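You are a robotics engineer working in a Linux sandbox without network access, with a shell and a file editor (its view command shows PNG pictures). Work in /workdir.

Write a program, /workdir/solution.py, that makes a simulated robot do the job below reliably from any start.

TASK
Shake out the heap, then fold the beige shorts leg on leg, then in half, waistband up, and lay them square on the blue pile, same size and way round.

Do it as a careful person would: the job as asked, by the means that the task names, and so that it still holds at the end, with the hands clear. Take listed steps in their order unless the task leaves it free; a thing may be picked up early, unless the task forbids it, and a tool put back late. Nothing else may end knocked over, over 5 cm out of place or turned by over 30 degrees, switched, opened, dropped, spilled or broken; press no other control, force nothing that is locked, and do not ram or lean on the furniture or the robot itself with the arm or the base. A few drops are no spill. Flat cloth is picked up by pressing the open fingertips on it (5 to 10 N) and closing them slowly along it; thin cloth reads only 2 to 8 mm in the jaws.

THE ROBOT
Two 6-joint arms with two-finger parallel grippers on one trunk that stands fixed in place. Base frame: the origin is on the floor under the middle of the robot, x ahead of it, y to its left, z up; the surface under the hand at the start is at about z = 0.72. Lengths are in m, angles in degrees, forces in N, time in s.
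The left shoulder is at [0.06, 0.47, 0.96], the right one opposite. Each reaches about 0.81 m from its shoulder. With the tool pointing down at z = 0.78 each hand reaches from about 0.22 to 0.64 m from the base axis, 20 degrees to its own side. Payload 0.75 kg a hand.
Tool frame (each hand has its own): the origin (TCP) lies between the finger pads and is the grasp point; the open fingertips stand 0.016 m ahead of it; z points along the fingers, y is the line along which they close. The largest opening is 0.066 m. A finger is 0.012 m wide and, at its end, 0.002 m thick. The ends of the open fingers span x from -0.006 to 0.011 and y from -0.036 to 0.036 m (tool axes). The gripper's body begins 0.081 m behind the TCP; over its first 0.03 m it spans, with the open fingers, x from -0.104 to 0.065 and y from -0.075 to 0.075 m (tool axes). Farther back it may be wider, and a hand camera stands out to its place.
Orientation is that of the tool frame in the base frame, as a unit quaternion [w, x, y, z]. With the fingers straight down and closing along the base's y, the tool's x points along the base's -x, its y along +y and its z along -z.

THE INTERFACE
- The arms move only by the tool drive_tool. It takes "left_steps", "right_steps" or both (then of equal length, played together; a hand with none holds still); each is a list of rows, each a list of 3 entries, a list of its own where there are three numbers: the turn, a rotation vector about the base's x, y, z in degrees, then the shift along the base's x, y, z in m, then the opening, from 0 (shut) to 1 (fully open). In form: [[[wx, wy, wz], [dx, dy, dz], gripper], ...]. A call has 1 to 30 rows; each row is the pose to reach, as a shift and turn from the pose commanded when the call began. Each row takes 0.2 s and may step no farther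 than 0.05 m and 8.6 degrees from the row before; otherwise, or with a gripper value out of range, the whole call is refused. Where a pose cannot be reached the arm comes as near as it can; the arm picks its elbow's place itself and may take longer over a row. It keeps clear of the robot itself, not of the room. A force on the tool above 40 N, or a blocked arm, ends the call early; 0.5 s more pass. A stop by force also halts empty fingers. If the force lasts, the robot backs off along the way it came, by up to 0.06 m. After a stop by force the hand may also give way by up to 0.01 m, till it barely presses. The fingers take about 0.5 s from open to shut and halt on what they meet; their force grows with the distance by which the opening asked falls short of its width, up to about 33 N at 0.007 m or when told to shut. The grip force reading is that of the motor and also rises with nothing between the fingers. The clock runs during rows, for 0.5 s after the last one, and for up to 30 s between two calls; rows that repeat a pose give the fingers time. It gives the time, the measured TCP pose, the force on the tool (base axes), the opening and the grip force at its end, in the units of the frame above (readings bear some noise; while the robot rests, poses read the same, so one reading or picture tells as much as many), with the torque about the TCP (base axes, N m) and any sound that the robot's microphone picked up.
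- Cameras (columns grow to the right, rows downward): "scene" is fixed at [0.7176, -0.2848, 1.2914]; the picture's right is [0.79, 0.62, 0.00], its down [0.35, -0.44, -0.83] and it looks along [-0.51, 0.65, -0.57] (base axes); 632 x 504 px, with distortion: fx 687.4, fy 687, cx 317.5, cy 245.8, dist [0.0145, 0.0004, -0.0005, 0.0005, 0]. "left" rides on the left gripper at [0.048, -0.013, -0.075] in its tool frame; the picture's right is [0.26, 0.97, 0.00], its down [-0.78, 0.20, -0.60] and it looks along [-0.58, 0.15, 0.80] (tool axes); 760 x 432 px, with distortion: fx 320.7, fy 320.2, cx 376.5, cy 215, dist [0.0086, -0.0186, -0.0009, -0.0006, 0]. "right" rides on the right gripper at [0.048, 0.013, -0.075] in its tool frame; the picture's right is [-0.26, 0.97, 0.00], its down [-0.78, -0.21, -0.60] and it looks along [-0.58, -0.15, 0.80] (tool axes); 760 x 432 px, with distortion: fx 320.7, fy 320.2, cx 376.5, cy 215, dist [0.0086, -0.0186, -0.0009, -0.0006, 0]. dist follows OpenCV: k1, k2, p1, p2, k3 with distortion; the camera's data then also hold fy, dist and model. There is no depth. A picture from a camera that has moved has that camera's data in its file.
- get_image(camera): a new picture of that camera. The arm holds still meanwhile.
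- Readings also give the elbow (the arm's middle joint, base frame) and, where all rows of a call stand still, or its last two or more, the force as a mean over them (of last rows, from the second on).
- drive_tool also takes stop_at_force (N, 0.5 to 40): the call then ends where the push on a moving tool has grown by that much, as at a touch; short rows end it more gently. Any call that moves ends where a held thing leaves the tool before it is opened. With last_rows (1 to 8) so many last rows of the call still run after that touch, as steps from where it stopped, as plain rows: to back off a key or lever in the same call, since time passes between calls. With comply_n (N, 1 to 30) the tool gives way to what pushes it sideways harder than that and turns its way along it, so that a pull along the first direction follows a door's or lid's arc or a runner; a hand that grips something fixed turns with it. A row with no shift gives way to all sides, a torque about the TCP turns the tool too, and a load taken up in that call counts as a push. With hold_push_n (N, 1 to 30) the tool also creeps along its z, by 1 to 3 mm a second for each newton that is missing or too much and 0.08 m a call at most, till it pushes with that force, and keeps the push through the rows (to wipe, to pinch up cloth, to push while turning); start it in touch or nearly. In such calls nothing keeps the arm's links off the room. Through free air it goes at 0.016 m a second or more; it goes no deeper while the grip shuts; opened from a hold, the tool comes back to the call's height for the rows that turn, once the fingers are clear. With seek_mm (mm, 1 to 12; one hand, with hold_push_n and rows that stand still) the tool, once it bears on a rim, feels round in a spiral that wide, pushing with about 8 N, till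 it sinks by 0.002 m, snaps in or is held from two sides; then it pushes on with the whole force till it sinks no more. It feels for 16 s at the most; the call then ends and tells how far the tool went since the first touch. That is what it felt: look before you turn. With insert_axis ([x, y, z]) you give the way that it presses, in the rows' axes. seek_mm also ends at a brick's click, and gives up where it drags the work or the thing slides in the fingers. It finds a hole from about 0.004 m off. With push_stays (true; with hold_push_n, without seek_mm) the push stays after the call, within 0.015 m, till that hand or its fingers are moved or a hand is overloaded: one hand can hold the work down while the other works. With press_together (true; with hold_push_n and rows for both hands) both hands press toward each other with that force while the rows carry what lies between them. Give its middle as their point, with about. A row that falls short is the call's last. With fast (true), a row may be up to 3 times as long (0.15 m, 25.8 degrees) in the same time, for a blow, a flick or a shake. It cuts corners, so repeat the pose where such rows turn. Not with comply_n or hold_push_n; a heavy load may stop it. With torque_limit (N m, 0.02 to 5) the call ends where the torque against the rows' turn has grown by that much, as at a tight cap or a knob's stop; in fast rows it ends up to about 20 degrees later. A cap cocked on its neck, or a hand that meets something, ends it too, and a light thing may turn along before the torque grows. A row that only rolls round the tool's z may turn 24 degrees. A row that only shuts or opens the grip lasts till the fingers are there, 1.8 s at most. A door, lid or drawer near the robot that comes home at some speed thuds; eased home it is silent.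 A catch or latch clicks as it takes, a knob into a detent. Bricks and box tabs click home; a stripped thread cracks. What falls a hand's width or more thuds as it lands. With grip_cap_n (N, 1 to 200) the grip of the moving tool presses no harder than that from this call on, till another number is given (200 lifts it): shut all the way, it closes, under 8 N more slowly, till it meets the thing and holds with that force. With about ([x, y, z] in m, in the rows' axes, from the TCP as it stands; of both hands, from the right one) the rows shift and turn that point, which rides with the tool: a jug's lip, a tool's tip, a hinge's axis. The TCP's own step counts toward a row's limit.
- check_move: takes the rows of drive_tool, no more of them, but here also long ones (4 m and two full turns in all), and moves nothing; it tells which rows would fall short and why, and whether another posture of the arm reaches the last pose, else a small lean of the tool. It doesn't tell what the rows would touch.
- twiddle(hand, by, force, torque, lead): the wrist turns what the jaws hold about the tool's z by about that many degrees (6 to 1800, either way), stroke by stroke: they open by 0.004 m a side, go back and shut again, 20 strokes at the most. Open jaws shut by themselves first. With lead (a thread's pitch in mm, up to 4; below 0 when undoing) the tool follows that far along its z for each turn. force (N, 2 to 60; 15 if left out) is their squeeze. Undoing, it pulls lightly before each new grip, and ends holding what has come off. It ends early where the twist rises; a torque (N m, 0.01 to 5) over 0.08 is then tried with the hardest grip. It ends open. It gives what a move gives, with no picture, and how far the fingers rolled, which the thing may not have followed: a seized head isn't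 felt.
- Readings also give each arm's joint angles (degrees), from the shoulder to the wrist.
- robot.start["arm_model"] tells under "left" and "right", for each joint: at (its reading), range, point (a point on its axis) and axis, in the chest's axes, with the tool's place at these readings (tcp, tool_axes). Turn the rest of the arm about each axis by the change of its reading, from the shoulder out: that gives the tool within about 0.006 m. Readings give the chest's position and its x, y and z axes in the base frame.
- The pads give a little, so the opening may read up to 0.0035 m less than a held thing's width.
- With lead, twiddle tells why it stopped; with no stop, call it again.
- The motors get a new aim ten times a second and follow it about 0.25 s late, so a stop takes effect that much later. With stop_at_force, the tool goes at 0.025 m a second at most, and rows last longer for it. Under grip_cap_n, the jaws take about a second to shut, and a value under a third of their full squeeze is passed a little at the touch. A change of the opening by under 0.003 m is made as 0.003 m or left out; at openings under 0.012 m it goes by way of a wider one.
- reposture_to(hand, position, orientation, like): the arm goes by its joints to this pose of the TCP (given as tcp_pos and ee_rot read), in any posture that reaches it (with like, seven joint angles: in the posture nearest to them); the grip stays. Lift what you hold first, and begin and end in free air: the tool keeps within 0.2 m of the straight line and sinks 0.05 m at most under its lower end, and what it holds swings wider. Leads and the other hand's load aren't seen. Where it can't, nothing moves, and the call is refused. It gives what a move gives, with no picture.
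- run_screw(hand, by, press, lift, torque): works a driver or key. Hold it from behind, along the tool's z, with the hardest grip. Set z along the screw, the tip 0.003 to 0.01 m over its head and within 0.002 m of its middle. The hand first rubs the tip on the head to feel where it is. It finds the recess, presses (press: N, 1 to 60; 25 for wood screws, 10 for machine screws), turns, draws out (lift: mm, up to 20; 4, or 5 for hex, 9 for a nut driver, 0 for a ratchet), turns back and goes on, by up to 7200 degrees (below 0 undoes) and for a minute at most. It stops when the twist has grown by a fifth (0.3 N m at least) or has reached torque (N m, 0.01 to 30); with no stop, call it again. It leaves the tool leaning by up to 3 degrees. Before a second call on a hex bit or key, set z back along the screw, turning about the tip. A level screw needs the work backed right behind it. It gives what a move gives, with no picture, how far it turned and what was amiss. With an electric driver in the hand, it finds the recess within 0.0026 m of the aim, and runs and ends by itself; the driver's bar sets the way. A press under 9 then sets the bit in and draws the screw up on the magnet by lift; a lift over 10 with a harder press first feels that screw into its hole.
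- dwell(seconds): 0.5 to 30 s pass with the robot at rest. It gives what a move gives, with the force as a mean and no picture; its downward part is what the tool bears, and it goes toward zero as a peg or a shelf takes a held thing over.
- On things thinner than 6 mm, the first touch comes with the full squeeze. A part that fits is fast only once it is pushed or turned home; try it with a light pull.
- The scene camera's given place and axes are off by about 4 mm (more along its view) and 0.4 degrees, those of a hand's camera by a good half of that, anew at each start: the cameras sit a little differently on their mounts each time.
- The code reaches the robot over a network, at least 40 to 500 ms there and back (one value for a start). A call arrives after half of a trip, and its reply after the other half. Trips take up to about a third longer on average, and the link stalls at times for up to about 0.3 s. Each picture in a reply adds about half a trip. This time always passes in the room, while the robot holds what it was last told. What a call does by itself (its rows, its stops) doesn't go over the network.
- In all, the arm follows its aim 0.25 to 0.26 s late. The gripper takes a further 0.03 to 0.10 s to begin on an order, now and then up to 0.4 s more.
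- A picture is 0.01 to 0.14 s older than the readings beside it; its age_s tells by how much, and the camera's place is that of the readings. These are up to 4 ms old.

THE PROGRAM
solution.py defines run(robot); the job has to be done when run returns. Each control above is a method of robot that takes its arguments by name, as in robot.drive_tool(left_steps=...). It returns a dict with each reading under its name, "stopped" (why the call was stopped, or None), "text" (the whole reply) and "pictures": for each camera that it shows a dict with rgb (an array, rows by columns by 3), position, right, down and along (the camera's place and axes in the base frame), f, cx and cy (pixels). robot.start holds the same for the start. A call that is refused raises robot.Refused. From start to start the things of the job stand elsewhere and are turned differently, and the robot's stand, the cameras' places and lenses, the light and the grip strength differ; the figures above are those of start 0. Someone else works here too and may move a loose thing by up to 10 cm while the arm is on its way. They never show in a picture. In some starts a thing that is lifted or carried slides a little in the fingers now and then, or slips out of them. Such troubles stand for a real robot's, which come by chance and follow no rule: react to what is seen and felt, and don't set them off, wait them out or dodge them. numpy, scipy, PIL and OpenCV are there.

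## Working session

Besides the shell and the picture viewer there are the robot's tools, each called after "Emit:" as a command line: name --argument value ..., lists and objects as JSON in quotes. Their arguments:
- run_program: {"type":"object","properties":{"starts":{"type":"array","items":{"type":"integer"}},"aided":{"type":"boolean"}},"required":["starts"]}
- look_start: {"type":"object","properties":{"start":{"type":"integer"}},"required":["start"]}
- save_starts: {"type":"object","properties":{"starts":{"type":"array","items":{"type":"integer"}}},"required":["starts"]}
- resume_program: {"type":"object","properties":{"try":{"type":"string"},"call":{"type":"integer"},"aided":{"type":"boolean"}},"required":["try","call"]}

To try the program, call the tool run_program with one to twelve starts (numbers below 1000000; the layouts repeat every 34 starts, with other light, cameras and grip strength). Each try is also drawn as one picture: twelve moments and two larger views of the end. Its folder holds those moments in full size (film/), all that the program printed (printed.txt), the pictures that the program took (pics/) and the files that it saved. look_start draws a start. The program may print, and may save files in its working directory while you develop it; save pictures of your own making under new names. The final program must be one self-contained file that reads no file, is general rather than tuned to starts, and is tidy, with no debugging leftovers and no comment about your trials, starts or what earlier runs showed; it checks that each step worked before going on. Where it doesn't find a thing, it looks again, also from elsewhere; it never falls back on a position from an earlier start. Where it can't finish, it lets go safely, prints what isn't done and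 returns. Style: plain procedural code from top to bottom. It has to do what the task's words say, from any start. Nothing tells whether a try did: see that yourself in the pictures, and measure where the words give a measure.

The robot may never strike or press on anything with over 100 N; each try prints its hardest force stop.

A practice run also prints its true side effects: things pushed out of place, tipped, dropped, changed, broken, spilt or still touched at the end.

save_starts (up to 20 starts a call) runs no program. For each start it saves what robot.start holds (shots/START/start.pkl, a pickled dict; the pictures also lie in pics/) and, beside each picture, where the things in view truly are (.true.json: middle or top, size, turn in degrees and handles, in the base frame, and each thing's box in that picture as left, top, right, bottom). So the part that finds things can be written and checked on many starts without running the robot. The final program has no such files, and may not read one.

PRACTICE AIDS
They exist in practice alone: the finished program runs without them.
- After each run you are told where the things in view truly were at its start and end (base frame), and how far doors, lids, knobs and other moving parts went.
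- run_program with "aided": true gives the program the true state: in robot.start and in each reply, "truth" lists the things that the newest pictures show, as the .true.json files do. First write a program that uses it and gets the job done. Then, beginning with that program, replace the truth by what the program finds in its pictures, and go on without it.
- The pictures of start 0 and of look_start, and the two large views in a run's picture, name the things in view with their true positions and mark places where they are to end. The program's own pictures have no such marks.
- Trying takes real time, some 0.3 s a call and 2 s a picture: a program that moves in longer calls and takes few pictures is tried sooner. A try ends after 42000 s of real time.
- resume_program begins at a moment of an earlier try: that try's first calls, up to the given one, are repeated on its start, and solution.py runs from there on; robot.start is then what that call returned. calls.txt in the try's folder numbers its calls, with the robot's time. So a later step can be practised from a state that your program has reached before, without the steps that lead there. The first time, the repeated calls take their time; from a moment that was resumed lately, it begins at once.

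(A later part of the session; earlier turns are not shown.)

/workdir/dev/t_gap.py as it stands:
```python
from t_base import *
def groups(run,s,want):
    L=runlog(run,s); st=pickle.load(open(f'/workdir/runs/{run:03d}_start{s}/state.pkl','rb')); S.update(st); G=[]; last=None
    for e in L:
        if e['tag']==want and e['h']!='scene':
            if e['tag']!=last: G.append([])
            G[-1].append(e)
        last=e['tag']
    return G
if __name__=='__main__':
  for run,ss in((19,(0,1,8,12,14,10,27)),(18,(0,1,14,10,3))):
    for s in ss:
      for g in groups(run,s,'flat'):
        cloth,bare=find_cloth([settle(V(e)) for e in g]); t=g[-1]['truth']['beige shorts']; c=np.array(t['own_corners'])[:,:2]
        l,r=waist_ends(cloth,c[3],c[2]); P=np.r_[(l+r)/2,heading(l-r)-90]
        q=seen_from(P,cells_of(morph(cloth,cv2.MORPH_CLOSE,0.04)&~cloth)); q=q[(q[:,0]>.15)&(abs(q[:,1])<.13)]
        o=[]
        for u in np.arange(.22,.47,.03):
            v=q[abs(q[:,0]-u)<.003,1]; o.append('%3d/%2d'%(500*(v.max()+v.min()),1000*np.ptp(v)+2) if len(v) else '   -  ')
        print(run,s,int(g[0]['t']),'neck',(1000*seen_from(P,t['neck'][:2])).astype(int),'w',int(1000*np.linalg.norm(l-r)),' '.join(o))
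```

```bash
cd /workdir; cat dev/a_arm.py
```

```text
import re

import cv2
import numpy as np
from scipy.optimize import least_squares
from scipy.spatial.transform import Rotation as Rot

HANDS = ('left', 'right')
SIDE = {'left': 1, 'right': -1}
OTHER = {'left': 'right', 'right': 'left'}
SHOULDER = {h: np.array([0.06, 0.47 * SIDE[h], 0.96]) for h in HANDS}
UPPER_ARM, FOREARM, HAND, ELBOW_OFFSET = 0.3059, 0.30, 0.20, 11.3
TIP_DEPTH, GRIP_DEPTH, HALF_OPENING = 0.016, 0.012, 0.033
GRIPPER = [(x, side * y, z) for side in (1, -1) for x, y, z in
           ((0, 0.01, 0.015), (0, 0.04, -0.03), (0, 0.08, -0.07), (-0.105, 0.04, -0.07), (0.075, 0.04, -0.07))]
DOWN = Rot.from_quat([0, 1, 0, 0])
TABLE = 0.72
BOARD_THICKNESS, PILE_HEIGHT, BASKET_HEIGHT = 0.008, 0.04, 0.09
UP, BACK = np.array([0.0, 0.0, 1.0]), np.array([-0.9, 0.0])
CELL, MAP_ORIGIN, MAP_SHAPE = 0.002, np.array([0.08, -0.7]), (880, 480)
GREEN, TAN, BLUE, GREY_BLUE, HIDDEN = 1, 2, 3, 4, 5
OPEN_FINGERS = (((0, 135), (280, 113), (280, 150), (135, 432), (0, 432)),
                ((473, 195), (488, 167), (700, 275), (760, 290), (760, 432), (524, 432)))
SHUT_FINGERS = (((700, 432), (696, 305), (540, 246), (481, 212), (380, 146), (253, 190), (177, 172), (115, 250), (105, 432)),)
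SURVEY_POSES = ((0.35, 0.4, 1.12, 15, -80), (0.32, 0.22, 1.15, 5, 0), (0.35, 0.42, 1.12, 15, 80),
                (0.42, 0.48, 1.15, 30, 165), (0.42, 0.15, 1.13, 38, 165))
SWING, STAND, NEAREST, FARTHEST = 40, 0.155, 0.255, 0.695
PUSH, SQUEEZE, WALL_GRIP = 9, 14, 20
BITE, SWEEP, MARGIN, HEM, FIRM = 0.04, 0.025, 0.019, 0.035, 0.01
ONE_CORNER, WHOLE_BAND, BOTH_HEMS, BULKY = {'left': 0.0042, 'right': 0.0052}, 0.0036, 0.003, 0.01
BOTH_LEGS = {'left': (0.0036, BULKY), 'right': (0.004, BULKY)}
INSET, SKID, SLACK, WIDEST_GAP = 0.018, 0.005, 0.02, 0.036
WAIST_SPAN, LIFT = 0.365, 0.045
RISE, LEG, SLANT, ROLL, LEVER = 0.278, 0.2, 0.015, 0.015, 0.185
HEAVIEST, DRIFT, JERK, SPRING_BACK = np.array([-0.028, 0]), -9, -4, np.array([0.007, 0.012, 2])
DOUBLED = np.array([(-0.275, 0.004), (-0.1, -0.003), (0.08, 0), (0.197, 0.012), (0.215, 0.275), (0.08, 0.277), (0, 0.268),
                    (-0.12, 0.242), (-0.26, 0.196)])
HANDIEST = np.array([0.575, 0.105, 103])
PULLS = ((0.19, 0.132), (0.17, 0.165), (0.16, 0.2), (0.16, 0.24))
LEG_TRACK = ((-0.29, 0.31, 0.05), (-0.355, 0.27, 0.02), (-0.355, 0.23, 0.02), (-0.325, 0.17, 0.035), (-0.28, 0.134, 0.04),
             (-0.15, 0.11, 0.04), (-0.07, 0.05, 0.04), (0, 0.028, 0.04))
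HALF_TRACK = ((0.335, 0.325, 0.06), (0.325, 0.275, 0.025), (0.275, 0.215, 0.045), (0.18, 0.116, 0.05), (0.14, 0.075, 0.06),
              (0.07, 0.05, 0.04), (0, 0.028, 0.04))
CORNER_TRACK = ((0.2, 0.6), (0.31, 0.42), (0.3, 0.27), (0.15, 0.1), (0.04, 0.035), (0, 0.02))
FAN_TRACK = (((-0.033, 0.295), 1.37, 1.5, 0.1), ((-0.043, 0.32), 1.26, 1, 0.08), ((0.06, 0.04), 1.09, 0, 0.07),
             ((0.1, -0.072), 1.02, 0, 0.06), ((0.2, -0.077), 0.95, 0, 0.05), ((0.275, -0.07), 0.875, 0, 0.04))
PEELING = ((0.285, 0.03), (0.25, 0.16), (0.16, 0.26), (0.09, 0.305), (0.02, 0.335), (-0.04, 0.38))
NEAT, UNTIDY, CRUMPLED, PATIENCE = 0.025, np.array([0.038, 0.044]), 0.06, 1200

S = {}


# ---------------------------------------------------------------- geometry

def wrap(angle):
    return (angle + 180) % 360 - 180


def heading(v):
    return np.degrees(np.arctan2(v[1], v[0]))


def towards(angle):
    return np.array([np.cos(np.radians(angle)), np.sin(np.radians(angle))])


def unit(v):
    return np.asarray(v, float) / (np.linalg.norm(v, axis=-1, keepdims=True) + 1e-12)


def at(xy, z):
    return np.array([xy[0], xy[1], z], float)


def within(place, points):
    """Points given along and to the left of a place (x, y, heading), in the base frame."""
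    return place[:2] + np.asarray(points) @ np.array([towards(place[2]), towards(place[2] + 90)])


def seen_from(place, points):
    """Points of the base frame, along and to the left of a place."""
    return (np.asarray(points) - place[:2]) @ np.array([towards(place[2]), towards(place[2] + 90)]).T


def turn_z(angle):
    return Rot.from_euler('z', angle, degrees=True)


def orient(yaw, lean=0, lean_to=0):
    """Tool pointing down, its -x along yaw, then tipped so that it points towards lean_to."""
    return Rot.from_rotvec(np.radians(lean) * at(towards(lean_to - 90), 0)) * turn_z(yaw) * DOWN


def azimuth(h, p):
    return heading(np.asarray(p)[:2] - SHOULDER[h][:2])


def distance(h, p):
    return np.linalg.norm(np.asarray(p)[:2] - SHOULDER[h][:2])


def radial(h, p, lean=0, twist=0):
    """Tool leaning outward in the plane of the arm."""
    return orient(azimuth(h, p) + twist, lean, azimuth(h, p))


def forward(h, q):
    """Tool position and rotation matrix from pan, lift, elbow, roll, pitch and twist."""
    upper, fore, wrist = Rot.from_euler('ZYZ', [[q[0], q[1] + ELBOW_OFFSET, 0], [q[0], q[1] + q[2], 0], q[3:]],
                                        degrees=True).as_matrix()
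    tool = fore @ wrist
    return SHOULDER[h] + upper[:, 2] * UPPER_ARM + fore[:, 2] * FOREARM + tool[:, 2] * HAND, tool


def inverse(h, p, tool):
    """The joint angles of a pose, and the wrist's place as seen from the shoulder."""
    wrist = np.asarray(p) - HAND * tool.apply(UP) - SHOULDER[h]
    d = np.clip(np.linalg.norm(wrist), 0.1, 0.6)
    bend = 180 - np.degrees(np.arccos((UPPER_ARM ** 2 + FOREARM ** 2 - d * d) / (2 * UPPER_ARM * FOREARM)))
    lift = np.degrees(np.arctan2(np.hypot(*wrist[:2]), wrist[2])
                      - np.arccos((UPPER_ARM ** 2 + d * d - FOREARM ** 2) / (2 * UPPER_ARM * d)))
    fore = Rot.from_euler('ZY', [heading(wrist), lift + bend], degrees=True)
    roll, pitch, twist = (fore.inv() * tool).as_euler('ZYZ', degrees=True)
    if abs(roll) > 100:
        roll, pitch, twist = wrap(roll + 180), -pitch, wrap(twist + 180)
    return np.array([heading(wrist), lift - ELBOW_OFFSET, bend + ELBOW_OFFSET, roll, pitch, twist]), wrist


def reachable(h, p, tool, spare=0.0):
    """Whether the arm takes this pose with some room left in every joint."""
    q, wrist = inverse(h, p, tool)
    _, lift, _, roll, pitch, twist = q - S['fit'][h][6:]
    out = np.hypot(*wrist[:2]) + spare
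    return (0.13 < np.hypot(out, wrist[2]) < 0.592 and out > 0.08 and lift < 68
            and abs(roll) < 85 and 12 < pitch < 120 and abs(twist) < 168)


def reach_pose(h, tip, yaw, least_lean=0, swing=0):
    """Pose with the fingertips at tip and the least lean; tip gives way, upward or inward, if no lean reaches it."""
    tip = np.array(tip, float)
    twist = np.clip(yaw - azimuth(h, tip), -160, 160)
    if tip[0] < NEAREST and tip[2] < 0.85 and least_lean == 0:
        tool = orient(azimuth(h, tip) + twist, min(45, (NEAREST - tip[0]) / 0.0013), 180)
        return tip - GRIP_DEPTH * tool.apply(UP), tool
    for _ in range(70):
        most_lean = max(least_lean, int(np.interp(tip[2], (0.755, 0.85), (48, 90))))
        for lean in [*range(least_lean, most_lean + 1, 3), *range(least_lean - 3, -1, -3)]:
            tool = orient(azimuth(h, tip) + twist, lean, azimuth(h, tip) + swing)
            p = tip - GRIP_DEPTH * tool.apply(UP)
            if reachable(h, p, tool, 0.012):
                return p, tool
        outward = towards(azimuth(h, tip)) * np.sign(distance(h, tip) - 0.4)
        tip += 0.008 * (UP if tip[2] < 0.8 and distance(h, tip) > 0.4 else at(-outward, 0))
    return p, tool


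def with_errors(h, p, tool, sign):
    """A pose as read turned into the true one (sign 1), or the other way round (sign -1)."""
    q = inverse(h, p, tool)[0]
    before, after = forward(h, q), forward(h, q + sign * S['fit'][h][6:])
    return [p + after[0] - before[0], Rot.from_matrix(after[1] @ before[1].T) * tool]


# ---------------------------------------------------------------- moving

def reading(h):
    w, x, y, z = S['reply'][h + '_ee_rot']
    return [np.array(S['reply'][h + '_tcp_pos']), Rot.from_quat([x, y, z, w])]


def measured(h):
    return with_errors(h, *reading(h), 1)


def fingertip(h):
    p, tool = measured(h)
    return p + GRIP_DEPTH * tool.apply(UP)


def between(h, a, b, s, by_joints):
    """Pose part way from a to b, either by the joints or straight with the tool turning along with the arm."""
    grip = a[2] + (b[2] - a[2]) * s
    if by_joints:
        ends = [inverse(h, *e[:2])[0] for e in (a, b)]
        p, axes = forward(h, ends[0] + (ends[1] - ends[0]) * s)
        return [p, Rot.from_matrix(axes), grip]
    ends = [(turn_z(-azimuth(h, e[0])) * e[1] * DOWN.inv()).as_euler('YXZ') for e in (a, b)]
    p = a[0] + (b[0] - a[0]) * s
    return [p, turn_z(azimuth(h, p)) * Rot.from_euler('YXZ', ends[0] + (ends[1] - ends[0]) * s) * DOWN, grip]


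def row_sizes(paths):
    return np.array([(np.linalg.norm(a[0] - b[0]), np.degrees((a[1] * b[1].inv()).magnitude()))
                     for rows in paths for a, b in zip(rows, rows[1:])])


def way(p=None, tool=None, grip=None, step=0.048, rows=1, by_joints=False):
    """A waypoint; what is left out stays as it is. step is the longest row, rows their least number."""
    return {'pose': [None if p is None else np.array(p, float), tool, grip], 'step': step, 'rows': rows,
            'by_joints': by_joints}


def plan(ways):
    """The poses to send for these waypoints, row by row, and the row at which each waypoint is reached."""
    path, arrivals = {h: [S['sent'][h][:2] + S[h][2:]] for h in ways}, []
    for points in zip(*ways.values()):
        goal, least = {}, 1
        for h, w in zip(ways, points):
            w['pose'] = pose = [old if new is None else new for old, new in zip(S[h], w['pose'])]
            least = max(least, w['rows'], int(np.ceil(np.linalg.norm(pose[0] - S[h][0]) / w['step'] - 1e-6)))
            S[h], goal[h] = list(pose), with_errors(h, *pose[:2], -1) + pose[2:]
        for count in range(least, least + 60):
            shares = np.arange(count + 1) / count
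            if not arrivals and any(w['by_joints'] for w in points):
                shares = np.r_[0, np.linspace(0.35 / count, 1, count + 1)]
            part = {h: [between(h, path[h][-1], goal[h], s, w['by_joints'] or count > least + 20) for s in shares]
                    for h, w in zip(ways, points)}
            if (row_sizes(part.values()) < [0.14, 24]).all():
                break
        for h in ways:
            path[h] += part[h][1:]
        arrivals.append(len(path[h]) - 1)
    return path, arrivals


def has_arrived(h, pose):
    p, tool = reading(h)
    return np.linalg.norm(p - pose[0]) < 0.022 and (tool * pose[1].inv()).magnitude() < np.radians(8)


def move(ways, hold=0, tries=3, **options):
    """Drives each hand through its waypoints, all in step; after a stop it goes on more slowly. False if it fell short."""
    path, arrivals = plan(ways)
    path = {h: rows + rows[-1:] * hold for h, rows in path.items()}
    fast = {'fast': True} if (row_sizes(path.values()) > [0.0498, 8.5]).any() else {}
    for first in range(0, arrivals[-1] + hold, 30):
        steps = {h + '_steps': [[np.degrees((r[1] * rows[first][1].inv()).as_rotvec()).round(4).tolist(),
                                 (r[0] - rows[first][0]).round(6).tolist(), float(np.clip(r[2], 0, 1))]
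                                for r in rows[first + 1:first + 31]] for h, rows in path.items()}
        try:
            reply = S['reply'] = S['robot'].drive_tool(**steps, **fast, **options)
        except S['robot'].Refused:
            import traceback; note('REFUSED', traceback.format_exc()[-200:])  # DEV
            for h, rows in path.items():
                S[h], S['sent'][h] = measured(h) + rows[first][2:], rows[first]
            return False
        short = ' '.join(str(reply[key]) for key in reply if 'reach' in key)
        if reply['stopped'] or short and not all(has_arrived(h, rows[:first + 31][-1]) for h, rows in path.items()):
            note('STOPPED', reply['stopped'], short, arrivals)  # DEV
            row = first + int((re.findall(r'row (\d+)', reply['stopped'] or short) + [1])[0])
            for h in ways:
                S[h], S['sent'][h] = measured(h) + path[h][row][2:], reading(h)
            done = int(np.searchsorted(arrivals[:-1], row)) + bool(short)
            if tries == 1 or done == len(arrivals):
                return False
            rest = {h: [dict(w, step=min(w['step'], 0.04)) for w in points[done:]] for h, points in ways.items()}
            return move(rest, hold, tries - 1, **options)
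    S['sent'].update({h: rows[-1] for h, rows in path.items()})
    return True
```

```bash
cd /workdir; cat dev/c_find.py; cat dev/t_tr.py; cat dev/edit.py
```

```text
def find_cloth(views):
    """Where the beige cloth covers the table, and where bare table was seen."""
    kinds = np.array([top_view(view, TABLE + 0.006) for view in views])
    bare = morph((kinds == GREEN).any(0), cv2.MORPH_OPEN, 0.004)
    tan = (kinds == TAN).any(0) & ~bare & box_mask(S['fit']['table'], -0.006) & ~box_mask(S['fit']['board'], 0.008)
    found = blobs(morph(morph(tan, cv2.MORPH_CLOSE, 0.002), cv2.MORPH_OPEN, 0.002))
    warmth = np.zeros(MAP_SHAPE)
    for view, kind in zip(views, kinds):
        rgb = top_view(view, TABLE + 0.006, 'rgb') + 3.0
        warmth += (kind == TAN) * (1 - rgb[..., 2] / rgb[..., 0])
    warmth /= np.maximum((kinds == TAN).sum(0), 1)
    found = [blob for blob in found if cells_of(blob)[:, 1].min() < S['fit']['board'][1]]
    return max(found, key=lambda blob: (warmth[blob] ** 2).sum()) if found else None, bare


def find_corners(cloth, bare, size=7):
    """The corners of the cloth's outline that stand against bare table, judged over about twice size cells each way."""
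    line = outline(cloth)
    length = np.r_[0, np.cumsum(np.linalg.norm(np.diff(line[::2], axis=0), axis=1))]
    line = np.stack([np.interp(np.arange(0, length[-1], CELL), length, axis) for axis in line[::2].T], 1)
    back, ahead = unit(np.roll(line, size, 0) - line), unit(np.roll(line, -size, 0) - line)
    opening = (heading(back.T) - heading(ahead.T)) % 360
    near_bare = morph(bare, cv2.MORPH_DILATE, 0.008)
    corners = []
    for i in np.flatnonzero(opening < 140):
        if np.roll(opening, 8 - i)[:17].argmin() != 8:
            continue
        arms = [line[(i + way_round * (size // 2 + np.arange(2 * size))) % len(line)] for way_round in (1, -1)]
        edges = [unit(arm[size:].mean(0) - arm[:size].mean(0)) for arm in arms]
        angle = (heading(edges[1]) - heading(edges[0])) % 360
        if not 40 < angle < 135 or sample(near_bare, np.vstack(arms)).mean() < 0.8:
            continue
        reach = np.linalg.solve(np.array([edges[0], -edges[1]]).T, arms[1].mean(0) - arms[0].mean(0))
        point = arms[0].mean(0) + reach[0] * edges[0]
        ring = point + 3.2 * size * CELL * towards(np.arange(0, 360, 5)).T
        corners.append({'point': point, 'edges': edges, 'angle': angle, 'blunt': np.linalg.norm(line - point, axis=1).min(),
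                        'crowd': sample(cloth, ring).mean()})
    return corners


def find_tip(cloth, point, outward):
    """The bit of the cloth near point that lies farthest outward, as a list of one corner or of none."""
    cells = cells_of(cloth)
    near = cells[np.linalg.norm(cells - point, axis=1) < 0.07]
    if len(near) == 0:
        return []
    tip = near[near @ outward > (near @ outward).max() - CELL].mean(0)
    inward = heading(cells[np.linalg.norm(cells - tip, axis=1) < 0.035].mean(0) - tip)
    return [{'point': tip, 'edges': [towards(inward - 45), towards(inward + 45)], 'blunt': 0.0}]


def roundness(corner):
    """Small for the sharp square corner of a waistband, large for a fold."""
    return corner['blunt'] / 0.002 + abs(corner['angle'] - 90) / 12 + abs(corner['crowd'] - 0.26) / 0.04


def edge_point(cloth, point, outward, lane=0.012):
    """Where the cloth ends on the way outward through point."""
    along, across = np.meshgrid(np.arange(-0.07, 0.07, CELL), np.linspace(-lane, lane, 7))
    inside = sample(cloth, point + along[..., None] * outward + across[..., None] * towards(heading(outward) + 90))
    return point + outward * (along[inside].max() if inside.any() else 0.0)


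def edge_line(cloth, a, b):
    """A place on the edge that runs about from a to b with the cloth on its left, headed along it."""
    outward = towards(heading(b - a) - 90)
    edge = np.array([edge_point(cloth, a + (b - a) * s, outward, CELL) for s in np.linspace(0.08, 0.92, 20)])
    fit = cv2.fitLine(np.float32(edge), cv2.DIST_L1, 0, 1e-4, 1e-4).ravel()
    return np.r_[fit[2:], heading(fit[:2] * np.sign(fit[:2] @ (b - a)))]


def waist_ends(cloth, left, right):
    """The two ends of the waistband's edge, which lies towards the robot from about left to about right."""
    edge, ends = edge_line(cloth, left, right), []
    outward = towards(edge[2] - 90)
    for guess, sideways in ((left, -towards(edge[2])), (right, towards(edge[2]))):
        end = within(edge, (seen_from(edge, guess)[0], 0.024))
        end = edge_point(cloth, end, sideways, 0.006) + 0.024 * outward
        ends.append(edge_point(cloth, end - 0.022 * sideways, outward) + 0.022 * sideways)
    return ends


def find_inseam(view, hem, down):
    """Where the legs meet on the line of the hems: at the sharpest line that runs along them."""
    offsets = np.arange(0.1, -0.1, -CELL / 2)
    line = hem + offsets[:, None] * towards(heading(down) + 90)
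    grid = line - np.arange(0.012, 0.09, CELL)[:, None, None] * down
    pixels = np.float32(project(view, np.dstack([grid, np.full(grid.shape[:2], TABLE + 0.012)])))
    strip = np.log(cv2.remap(np.float32(view['rgb'][..., 0]) + 10, pixels, None, cv2.INTER_LINEAR, borderMode=cv2.BORDER_REPLICATE))
    fine, coarse = (cv2.GaussianBlur(strip, (0, 0), blur, sigmaY=2) for blur in (1.2, 2.4))
    sharp = cv2.GaussianBlur(((fine - coarse) ** 2).mean(0)[None], (0, 0), 12)[0]
    return line[min(np.argmax(sharp * (1 - (offsets / 0.1) ** 2) ** 2), np.argmax(offsets < -0.045))]


def fold_corner(cloth, planned):
    """Where the second fold is to meet the first one, headed down the legs of the doubled shorts."""
    place = planned
    for _ in range(2):
        fold = edge_line(cloth, *within(place, [(-0.2, 0), (0.06, 0)]))
        waist, hem = (edge_line(cloth, *within(place, end)) for end in ([(-RISE, 0.18), (-RISE, 0.04)], [(LEG, 0.07), (LEG, 0.25)]))
        along = seen_from(fold, [waist[:2], hem[:2], planned[:2]])[:, 0] + [S['pile'][2], -LEG - 0.004, -0.004] - ROLL
        place = np.r_[within(fold, (np.clip(along[0], np.median(along) - 0.008, np.median(along) + 0.008), 0)), fold[2]]
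    note('along', along - along[2])  # DEV
    return place


def misfit(cloth, shape, ignored=False):
    """How far the cloth sticks out of an outline, and how far it falls short, away from the board and the ignored cells."""
    inside, counted = polygon_mask(shape), ~(box_mask(S['fit']['board'], 0.03) | ignored)
    return np.array([-depth_in(a)[b & counted].min(initial=0) for a, b in ((inside, cloth), (cloth, inside))])


def doubled_misfit(cloth, place):
    """The larger of the two for the outline of shorts that lie leg on leg."""
    middle, shape = within(place, DOUBLED.mean(0)), DOUBLED - DOUBLED.mean(0)
    place = best_fit(np.float32(cloth) * 2 - 1, shape, np.r_[middle, place[2]], middle, 0.3, 15)
    return misfit(cloth, within(place, shape)).max()


def cloth_shift(view, cloth, point):
    """How far the cloth's outline near point lies from its place in the map; None if it is gone."""
    kind, centre, span = top_view(view, TABLE + 0.008), tuple(np.round(to_cell(point))), 12
    tan = (kind == TAN) & ~box_mask(S['fit']['board'], 0.012)
    seen = cv2.getRectSubPix(np.float32(tan) - np.isin(kind, (GREEN, BLUE, GREY_BLUE)), (49, 49), centre)
    if np.abs(seen).sum() < 200:
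        return np.zeros(2)
    known = cv2.getRectSubPix(np.float32(cloth) * 2 - 1, (49 + 2 * span,) * 2, centre)
    agreement = cv2.matchTemplate(known, seen, cv2.TM_CCORR).ravel() / np.abs(seen).sum()
    shifts = (span - np.mgrid[:2 * span + 1, :2 * span + 1][::-1].reshape(2, -1).T) * CELL
    best = np.argmax(agreement - 2.5 * np.linalg.norm(shifts, axis=1))
    note('track', np.round(shifts[best] * 1000), float(agreement[best]))  # DEV
    return shifts[best] if agreement[best] > 0.55 else None


def cast(view, line, height, level):
    """The cells of a level that the view shows in line with an outline this high above the table."""
    eye = view['place']
    return polygon_mask(eye[:2] + (line - eye[:2]) * (eye[2] - level) / (eye[2] - TABLE - height))


def cloth_evidence(views, level):
    """Cell by cell, 1 where the views show cloth at this level, -1 where they show none, 0 where they can't tell."""
    seen = np.zeros(MAP_SHAPE, np.float32)
    for view in views:
        kind, top = top_view(view, level), cast(view, within(place_of(S['pile']), S['shape']), PILE_HEIGHT, level)
        wood = morph(cast(view, box_corners(S['fit']['board']), BOARD_THICKNESS, level) & ~top, cv2.MORPH_DILATE, 0.006)
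        seen += np.float32((kind == TAN) & ~wood) - np.isin(kind, (GREEN, BLUE))
    return np.clip(seen, -1, 1)


def basket_evidence(views):
    """The same for the grey basket, at the level of its rim."""
    seen, level = np.zeros(MAP_SHAPE, np.float32), TABLE + BASKET_HEIGHT
    for view in views:
        kind, table = top_view(view, level), cast(view, box_corners(S['fit']['table']), 0, level)
        seen += np.isin(kind, (BLUE, GREY_BLUE)) | (kind == 0) & morph(table, cv2.MORPH_ERODE, 0.01)
        seen -= 4 * (kind == GREEN) + (kind == TAN)
    return np.clip(seen, -1, 1) * (box_mask(S['fit']['table'], 0.03) & ~box_mask(S['fit']['board'], 0.08))


def find_basket(views):
    """A box around the basket's rim, or None."""
    grey = morph(morph(basket_evidence(views) > 0, cv2.MORPH_CLOSE, 0.006), cv2.MORPH_OPEN, 0.04)
    found = [blob for blob in blobs(grey) if cells_of(blob)[:, 1].max() < S['fit']['board'][1]]
    return fit_box(found[0]) if found else None


def best_fit(seen, shape, guess, pivot, stiffness, span=35):
    """The place near guess where an outline covers most evidence; it turns freely about pivot, and shifts against stiffness."""
    half, fits = 125, []
    patch = cv2.getRectSubPix(cv2.GaussianBlur(seen, (0, 0), 4), (2 * (half + span) + 1,) * 2, tuple(to_cell(guess)))
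    shifts = (np.mgrid[:2 * span + 1, :2 * span + 1][::-1].reshape(2, -1).T - span) * CELL
    for turn in range(-25, 26):
        line = np.int32(np.round(within(np.array([half, half, guess[2] + turn]), shape / CELL)))
        stencil = cv2.fillPoly(np.zeros((2 * half + 1,) * 2, np.float32), [line], 1)
        swing = within(np.r_[pivot, turn], guess[:2] - pivot) - guess[:2]
        score = cv2.matchTemplate(patch, stencil, cv2.TM_CCORR).ravel() - stiffness * ((shifts - swing) ** 2).sum(1) / CELL ** 2
        fits.append((score.max() - 0.3 * turn ** 2, guess + np.r_[shifts[score.argmax()], turn]))
    return max(fits, key=lambda fit: fit[0])[1]


def find_shape(views, guess, pivot, stiffness, lifted=False):
    """The place near guess of cloth with the pile's outline; its near edge is left out if that is lifted."""
    on_pile = sample(box_mask(S['pile']), within(guess, 0.7 * S['shape'])).mean()
    seen = cloth_evidence(views, TABLE + 0.012 + PILE_HEIGHT * on_pile)
    if lifted:
        seen[box_mask(np.r_[within(guess, (-0.17, 0)), 0.2, 0.5, guess[2]])] = 0
    return best_fit(seen, S['shape'], guess, pivot, stiffness)
"""t_tr.py RUNS [v]: tow tracking against the truth, referred to the program's last view"""
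import re,glob,sys,pickle,numpy as np
def rot(a): a=np.radians(a); return np.array([[np.cos(a),np.sin(a)],[-np.sin(a),np.cos(a)]])
def pts(t): c=np.array(t['own_corners'])[:,:2]; return np.array([c[0],c[1],c[2],c[3],t['neck'][:2]])
def fit(A,B):
    a,b=A-A.mean(0),B-B.mean(0); th=np.degrees(np.arctan2((a[:,0]*b[:,1]-a[:,1]*b[:,0]).sum(),(a*b).sum())); return np.r_[B.mean(0)-A.mean(0)@rot(th),th]
def tows(run):
  for d in sorted(glob.glob(f'/workdir/runs/{run:03d}_start*')):
    T=open(d+'/log.txt').read(); L=pickle.load(open(d+'/log.pkl','rb')); pile=pickle.load(open(d+'/state.pkl','rb'))['pile'][[0,1,4]]
    tw=[(float(m[1]),float(m[2]),*[np.array(eval(x)) for x in m.groups()[2:]]) for m in re.finditer(r'\|(\S+)\] towed (\S+) aim (\[.*?\]) hand (\[.*?\]) seen (\[.*?\])',T)]
    st=[(float(m[1]),np.array(eval(m[2]))) for m in re.finditer(r'\|(\S+)\] stacked (\[.*?\])',T)]
    if not tw: continue
    te,e=[x for x in st if x[0]>tw[0][0]][0]; tw=[x for x in tw if x[0]<te]; near=lambda t:min(L,key=lambda r:abs(r['t']-t))
    end=pile+e; body=(pts(near(te)['truth']['beige shorts'])-end[:2])@rot(end[2]).T
    fo=[r for r in L if r['t']<tw[0][0]-.5 and r['tag'] in('folded','end')][-1]
    yield dict(s=int(d.split('start')[1]),run=run,pile=pile,end=end,start=fit(body,pts(fo['truth']['beige shorts'])),regrip='REGRIP' in T,steps=[dict(t=x[0],miss=x[1],aim=x[2],hand=x[3],seen=x[4],true=fit(body,pts(near(x[0])['truth']['beige shorts']))) for x in tw],h0=fo)
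if __name__=='__main__':
  E=[]
  for run in map(int,sys.argv[1].split(',')):
    for w in tows(run):
        R=rot(w['pile'][2]).T; f=lambda d:np.r_[d[:2]@R*1000,d[2]]; I=lambda x:str(np.round(x).astype(int).tolist()).replace(' ','')
        S_=w['steps']; last=S_[-1]
        print(w['s'],'R' if w['regrip'] else ' ','head',I([w['start'][2]-w['pile'][2]]+[x['true'][2]-w['pile'][2] for x in S_]).ljust(36),'seen-true',I([x['seen'][2]-x['true'][2] for x in S_]).ljust(24),'xy',I(f(last['seen']-last['true'])[:2]).ljust(9),'settle',I(f(w['end']-last['true'])).ljust(12),'end',I(f(w['end']-w['pile'])))
        E.append(np.r_[f(last['seen']-last['true']),f(w['end']-last['true']),f(w['end']-w['pile']),f(last['seen']-w['pile'])])
  E=np.array(E); np.set_printoptions(precision=1,suppress=True,linewidth=150); print('seen-true | settle | end | last seen'); print(np.median(E,0)); print(E.std(0))
import re
def swap(s,name,new):
    m=re.search(r'^def %s\(.*?(?=^def |^# ----|\Z)'%name,s,re.S|re.M); assert m,name
    return s[:m.start()]+(new.strip('\n')+'\n\n\n' if new else '')+s[m.end():]
def rep(s,a,b):
    assert s.count(a)==1,(s.count(a),a)
    return s.replace(a,b)
```

```bash
cd /workdir; python3 dev/t_tr.py 47,49; python3 dev/t_fin.py 49; cat dev/t_fin.py
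```

```text
445   head [-33,-78,-77,-49,-26,-7,-2,2]        seen-true [-2,-5,-7,-7,-10,-6,-5]  xy [1,7]     settle [1,1,0]      end [3,-5,2]
446 R head [-26,-58,-57,-40,-21,-8,-1,1]        seen-true [4,-1,-2,-3,-4,-3,0]     xy [8,7]     settle [0,1,0]      end [-2,-4,1]
447 R head [4,-29,-46,-41,-25,-11,-7,-2]        seen-true [9,7,6,4,1,2,1]          xy [4,3]     settle [1,0,0]      end [0,7,-2]
448 R head [-87,-84,-60,-34,-14,1,6,5]          seen-true [3,-5,-5,-4,-1,-1,-4]    xy [-18,9]   settle [0,0,0]      end [18,-5,5]
449 R head [-47,-76,-64,-39,-17,0,-2,0]         seen-true [4,0,-1,-1,-3,-1,0]      xy [3,6]     settle [0,0,0]      end [2,-4,0]
451   head [-21,-60,-62,-44,-24,-9,-5,0]        seen-true [1,-1,-1,-1,-3,-1,1]     xy [5,10]    settle [0,0,0]      end [0,-4,0]
452   head [-20,-52,-52,-36,-21,-8,-5,1]        seen-true [3,1,-2,-4,-7,-3,-2]     xy [2,10]    settle [0,0,0]      end [-4,-6,1]
454   head [-2,-28,-36,-31,-21,-9,-1,0]         seen-true [-1,-3,-5,-5,-3,-3,0]    xy [5,11]    settle [0,0,0]      end [5,-3,0]
459   head [2,-28,-35,-30,-18,-9,-2,1]          seen-true [1,0,-2,-4,-4,-3,-1]     xy [8,10]    settle [-1,1,0]     end [-1,-1,2]
461   head [-26,-55,-56,-41,-26,-17,-8,-2]      seen-true [3,2,-1,-2,-3,-2,2]      xy [9,9]     settle [0,0,0]      end [-9,-4,-3]
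464   head [-28,-69,-72,-48,-27,-12,-5,0]       seen-true [1,0,-2,-3,-4,-2,-1]     xy [-1,7]    settle [0,1,0]      end [3,-7,0]
476   head [-56,-80,-66,-47,-31,-19,-12,-5]     seen-true [6,3,3,-2,-4,1,2]        xy [-2,4]    settle [0,0,0]      end [-5,2,-5]
477   head [-31,-65,-61,-42,-24,-10,-6,0]       seen-true [5,4,0,-2,-5,-2,-1]      xy [1,6]     settle [0,0,0]      end [-2,-4,0]
484   head [-37,-66,-63,-46,-27,-14,-8,-2]      seen-true [4,5,3,1,-1,0,1]         xy [5,7]     settle [0,0,0]      end [-8,-4,-2]
487   head [-22,-48,-49,-40,-29,-21,-13,-6]     seen-true [5,5,4,0,-2,3,4]         xy [2,5]     settle [0,0,0]      end [-7,1,-6]
489   head [-49,-83,-69,-43,-22,-6,-6,0]        seen-true [4,3,1,-1,-4,-3,-1]      xy [-3,6]    settle [1,0,0]      end [4,-6,0]
490   head [-37,-65,-58,-37,-20,-8,-9,-2]       seen-true [7,6,3,3,-2,1,1]         xy [3,6]     settle [1,0,0]      end [-6,-4,-2]
491   head [-63,-93,-75,-48,-27,-13,-9,-1]      seen-true [3,1,0,-2,-5,-1,-1]      xy [-1,7]    settle [0,0,0]      end [-6,-5,-1]
492   head [-65,-100,-79,-49,-25,-8,-7,0]       seen-true [3,0,1,0,-4,-1,-1]       xy [-2,8]    settle [1,0,0]      end [4,-7,0]
494   head [-53,-89,-75,-54,-38,-29,-19,-10]    seen-true [7,6,7,4,2,7,9]          xy [14,1]    settle [-1,0,1]     end [-24,4,-9]
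496   head [-47,-77,-66,-46,-28,-15,-8,-3]      seen-true [2,1,-1,-1,0,2,1]        xy [4,6]     settle [0,0,0]      end [-6,-6,-3]
497 R head [-38,-64,-61,-39,-19,-3,-4,0]        seen-true [4,2,0,-1,-4,-2,0]       xy [-1,7]    settle [0,1,0]      end [4,-5,-1]
505   head [-61,-85,-68,-46,-26,-12,-9,-1]      seen-true [3,-1,0,-1,-3,0,2]       xy [-2,9]    settle [0,0,0]      end [1,-4,-1]
seen-true | settle | end | last seen
[ 2.   6.8 -0.   0.2  0.2 -0.1 -0.8 -4.4 -0.2 -0.2  2.6 -0.9]
[6.  2.2 2.6 0.5 0.4 0.2 7.5 3.4 2.9 4.7 2.7 1.1]
49 476 yaw  16 n,r,f,l [10,-8,-4,9]      turn-13 own [-5,2,-5]     tows 1 H [[8,-161],[39,-146]] W [[113,-34],[104,-28]] open 0.3
49 477 yaw   0 n,r,f,l [-13,-8,-1,-13]   turn -5 own [-2,-4,0]     tows 1 H [[65,-138],[80,-123]] W [[146,-20],[120,-34]] open 0.3
49 484 yaw   5 n,r,f,l [2,-18,-6,-6]     turn -9 own [-8,-3,-2]    tows 1 H [[33,-137],[53,-121]] W [[123,-38],[115,-33]] open 0.3
49 487 yaw   0 n,r,f,l [24,7,-2,4]       turn-14 own [-7,1,-6]     tows 1 H [[-13,-170],[24,-165]] W [[125,-27],[106,-18]] open 0.31
49 489 yaw   0 n,r,f,l [-20,-3,-3,-9]    turn -3 own [4,-6,0]      tows 1 H [[38,-163],[74,-155]] W [[156,-33],[128,-14]] open 0.31
49 490 yaw   7 n,r,f,l [2,2,1,-4]        turn -9 own [-6,-4,-2]    tows 1 H [[13,-168],[66,-160]] W [[124,-33],[111,-37]] open 0.32
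49 491 yaw  21 n,r,f,l [2,-16,-1,-1]     turn -7 own [-6,-5,-1]    tows 1 H [[10,-170],[63,-142]] W [[129,-37],[126,-24]] open 0.32
49 492 yaw  13 n,r,f,l [-11,2,-8,-24]    turn -7 own [4,-7,0]      tows 1 H [[53,-163],[68,-160]] W [[134,-45],[116,-33]] open 0.3
49 494 yaw   6 n,r,f,l [38,21,-10,17]    turn-21 own [-24,4,-9]    tows 1 H [[-16,-170],[34,-122]] W [[91,-31],[75,-31]] open 0.32
49 496 yaw   5 n,r,f,l [3,16,-8,-7]      turn-12 own [-7,-5,-3]    tows 1 H [[18,-168],[51,-126]] W [[135,-38],[104,-35]] open 0.3
49 497 yaw  -2 n,r,f,l [-16,-1,2,-13]    turn -6 own [4,-5,-1]     tows 2 H [[39,-172],[74,-150]] W [[147,-20],[139,-22]] open 0.31
49 505 yaw  20 n,r,f,l [2,11,-13,-4]     turn-10 own [1,-4,-1]     tows 1 H [[8,-175],[39,-162]] W [[146,-19],[115,-29]] open 0.32
n,r,f,l,turn,own x y t
mean [-0.5  1.7 -2.6 -5.8 -9.4 -4.1 -3.  -2.6]
per deg [ 0.3 -0.2 -0.2  0.2 -0.1 -0.  -0.   0. ]
sd [15.7 11.5  3.9 10.2  4.5  7.3  3.5  2.8] 12
"""t_fin.py RUNS : final true corner places in the pile's frame (logged runs), with the program's own estimate"""
import re,glob,sys,pickle,numpy as np
def rot(a): a=np.radians(a); return np.array([[np.cos(a),np.sin(a)],[-np.sin(a),np.cos(a)]])
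rows=[]
for run in map(int,sys.argv[1].split(',')):
  for d in sorted(glob.glob(f'/workdir/runs/{run:03d}_start*')):
    try: L=pickle.load(open(d+'/log.pkl','rb'))
    except Exception: continue
    E=[e for e in L if e['tag']=='end']; T=open(d+'/log.txt').read(); st=re.findall(r'stacked (\[.*?\]) (\S+)',T)
    if not E or not st: continue
    t=E[-1]['truth']; b,s=t.get('folded blue shorts'),t['beige shorts']; yaw=(b['yaw']+90+90)%180-90
    f=lambda P:(np.array(P)[...,:2]-b['centre'][:2])@rot(yaw).T*1000
    Q,c,n=f(s['corners']),f(s['own_corners']),f(s['neck']); o=np.r_[-Q.min(0),Q.max(0)]-[139,158]*2
    e=np.array(eval(st[-1][0])); e=np.r_[e[:2]@rot(yaw).T*1000,e[2]]
    ed=[Q[(i+1)%4]-Q[i] for i in range(4)]; turn=np.mean([(np.degrees(np.arctan2(x[1],x[0]))+45)%90-45 for x in ed])
    rows.append(np.r_[yaw,o,turn,e]); I=lambda x:str(np.round(x).astype(int).tolist()).replace(' ','')
    print(run,d.split('start')[1].rjust(3),'yaw%4d'%yaw,'n,r,f,l',I(o).ljust(17),'turn%3d'%round(turn),'own',I(e).ljust(13),'tows',len(st),'H',I(c[:2]),'W',I(c[2:]),'open',s['lies_open'])
R=np.array(rows); g=np.abs(R[:,1:5]).max(1)<45; R=R[g]; A=np.c_[np.ones(len(R)),R[:,0]]; k=np.linalg.lstsq(A,R[:,1:],rcond=None)[0]
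np.set_printoptions(precision=1,suppress=True); print('n,r,f,l,turn,own x y t'); print('mean',k[0]); print('per deg',k[1].round(2)); print('sd',(R[:,1:]-A@k).std(0),len(R))
```

```bash
cd /workdir; python3 dev/t_end.py 49 all 4 420 >/dev/null 2>&1; ls -la tmp/a.png; cat dev/t_end.py | head -40
```

```text
-rw-r--r-- 1 agent agent 2210159 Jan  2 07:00 tmp/a.png
"""t_end.py RUN starts cols w [tag]: end (or other) top views of logged runs"""
from t_base import *
from t_gap import groups
import glob
def crop(W,z,P,half=240,lines=()):
    im=rgbmap(W,z)
    for L,c in lines: poly(im,L,c)
    c=np.array(cp(P[:2]),float); M=cv2.getRotationMatrix2D(tuple(c),P[2],240/half); M[:,2]+=240-c
    return np.ascontiguousarray(cv2.warpAffine(im,M,(480,480)).transpose(1,0,2)[::-1,::-1,::-1])
if __name__=='__main__':
  run=int(sys.argv[1]); ims=[]
  starts=sorted(int(d.split('start')[1]) for d in glob.glob(f'/workdir/runs/{run:03d}_start*')) if sys.argv[2]=='all' else map(int,sys.argv[2].split(','))
  for s in starts:
    for tg in (sys.argv[5] if len(sys.argv)>5 else 'end').split(','):
      G=groups(run,s,'pile')
      if not G or not groups(run,s,tg): continue
      pile=find_pile([settle(V(e)) for e in G[-1]]); S['pile']=fit_box(pile); P=place_of(S['pile']); W=[settle(V(e)) for e in groups(run,s,tg)[-1] if e['h']!='scene']
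      if tg=='end': ims.append(lab(crop(W,.772,P,240,[(outline(pile),(255,0,0))]),str(s)))
      else: m=find_cloth(W)[0]; ims.append(lab(crop(W,.73,np.r_[cells_of(m).mean(0),{'folded':-20}.get(tg,10)],240 if tg=='folded' else 310),str(s)))
  mont(ims,'/workdir/tmp/a.png',int(sys.argv[3]),int(sys.argv[4]))
```

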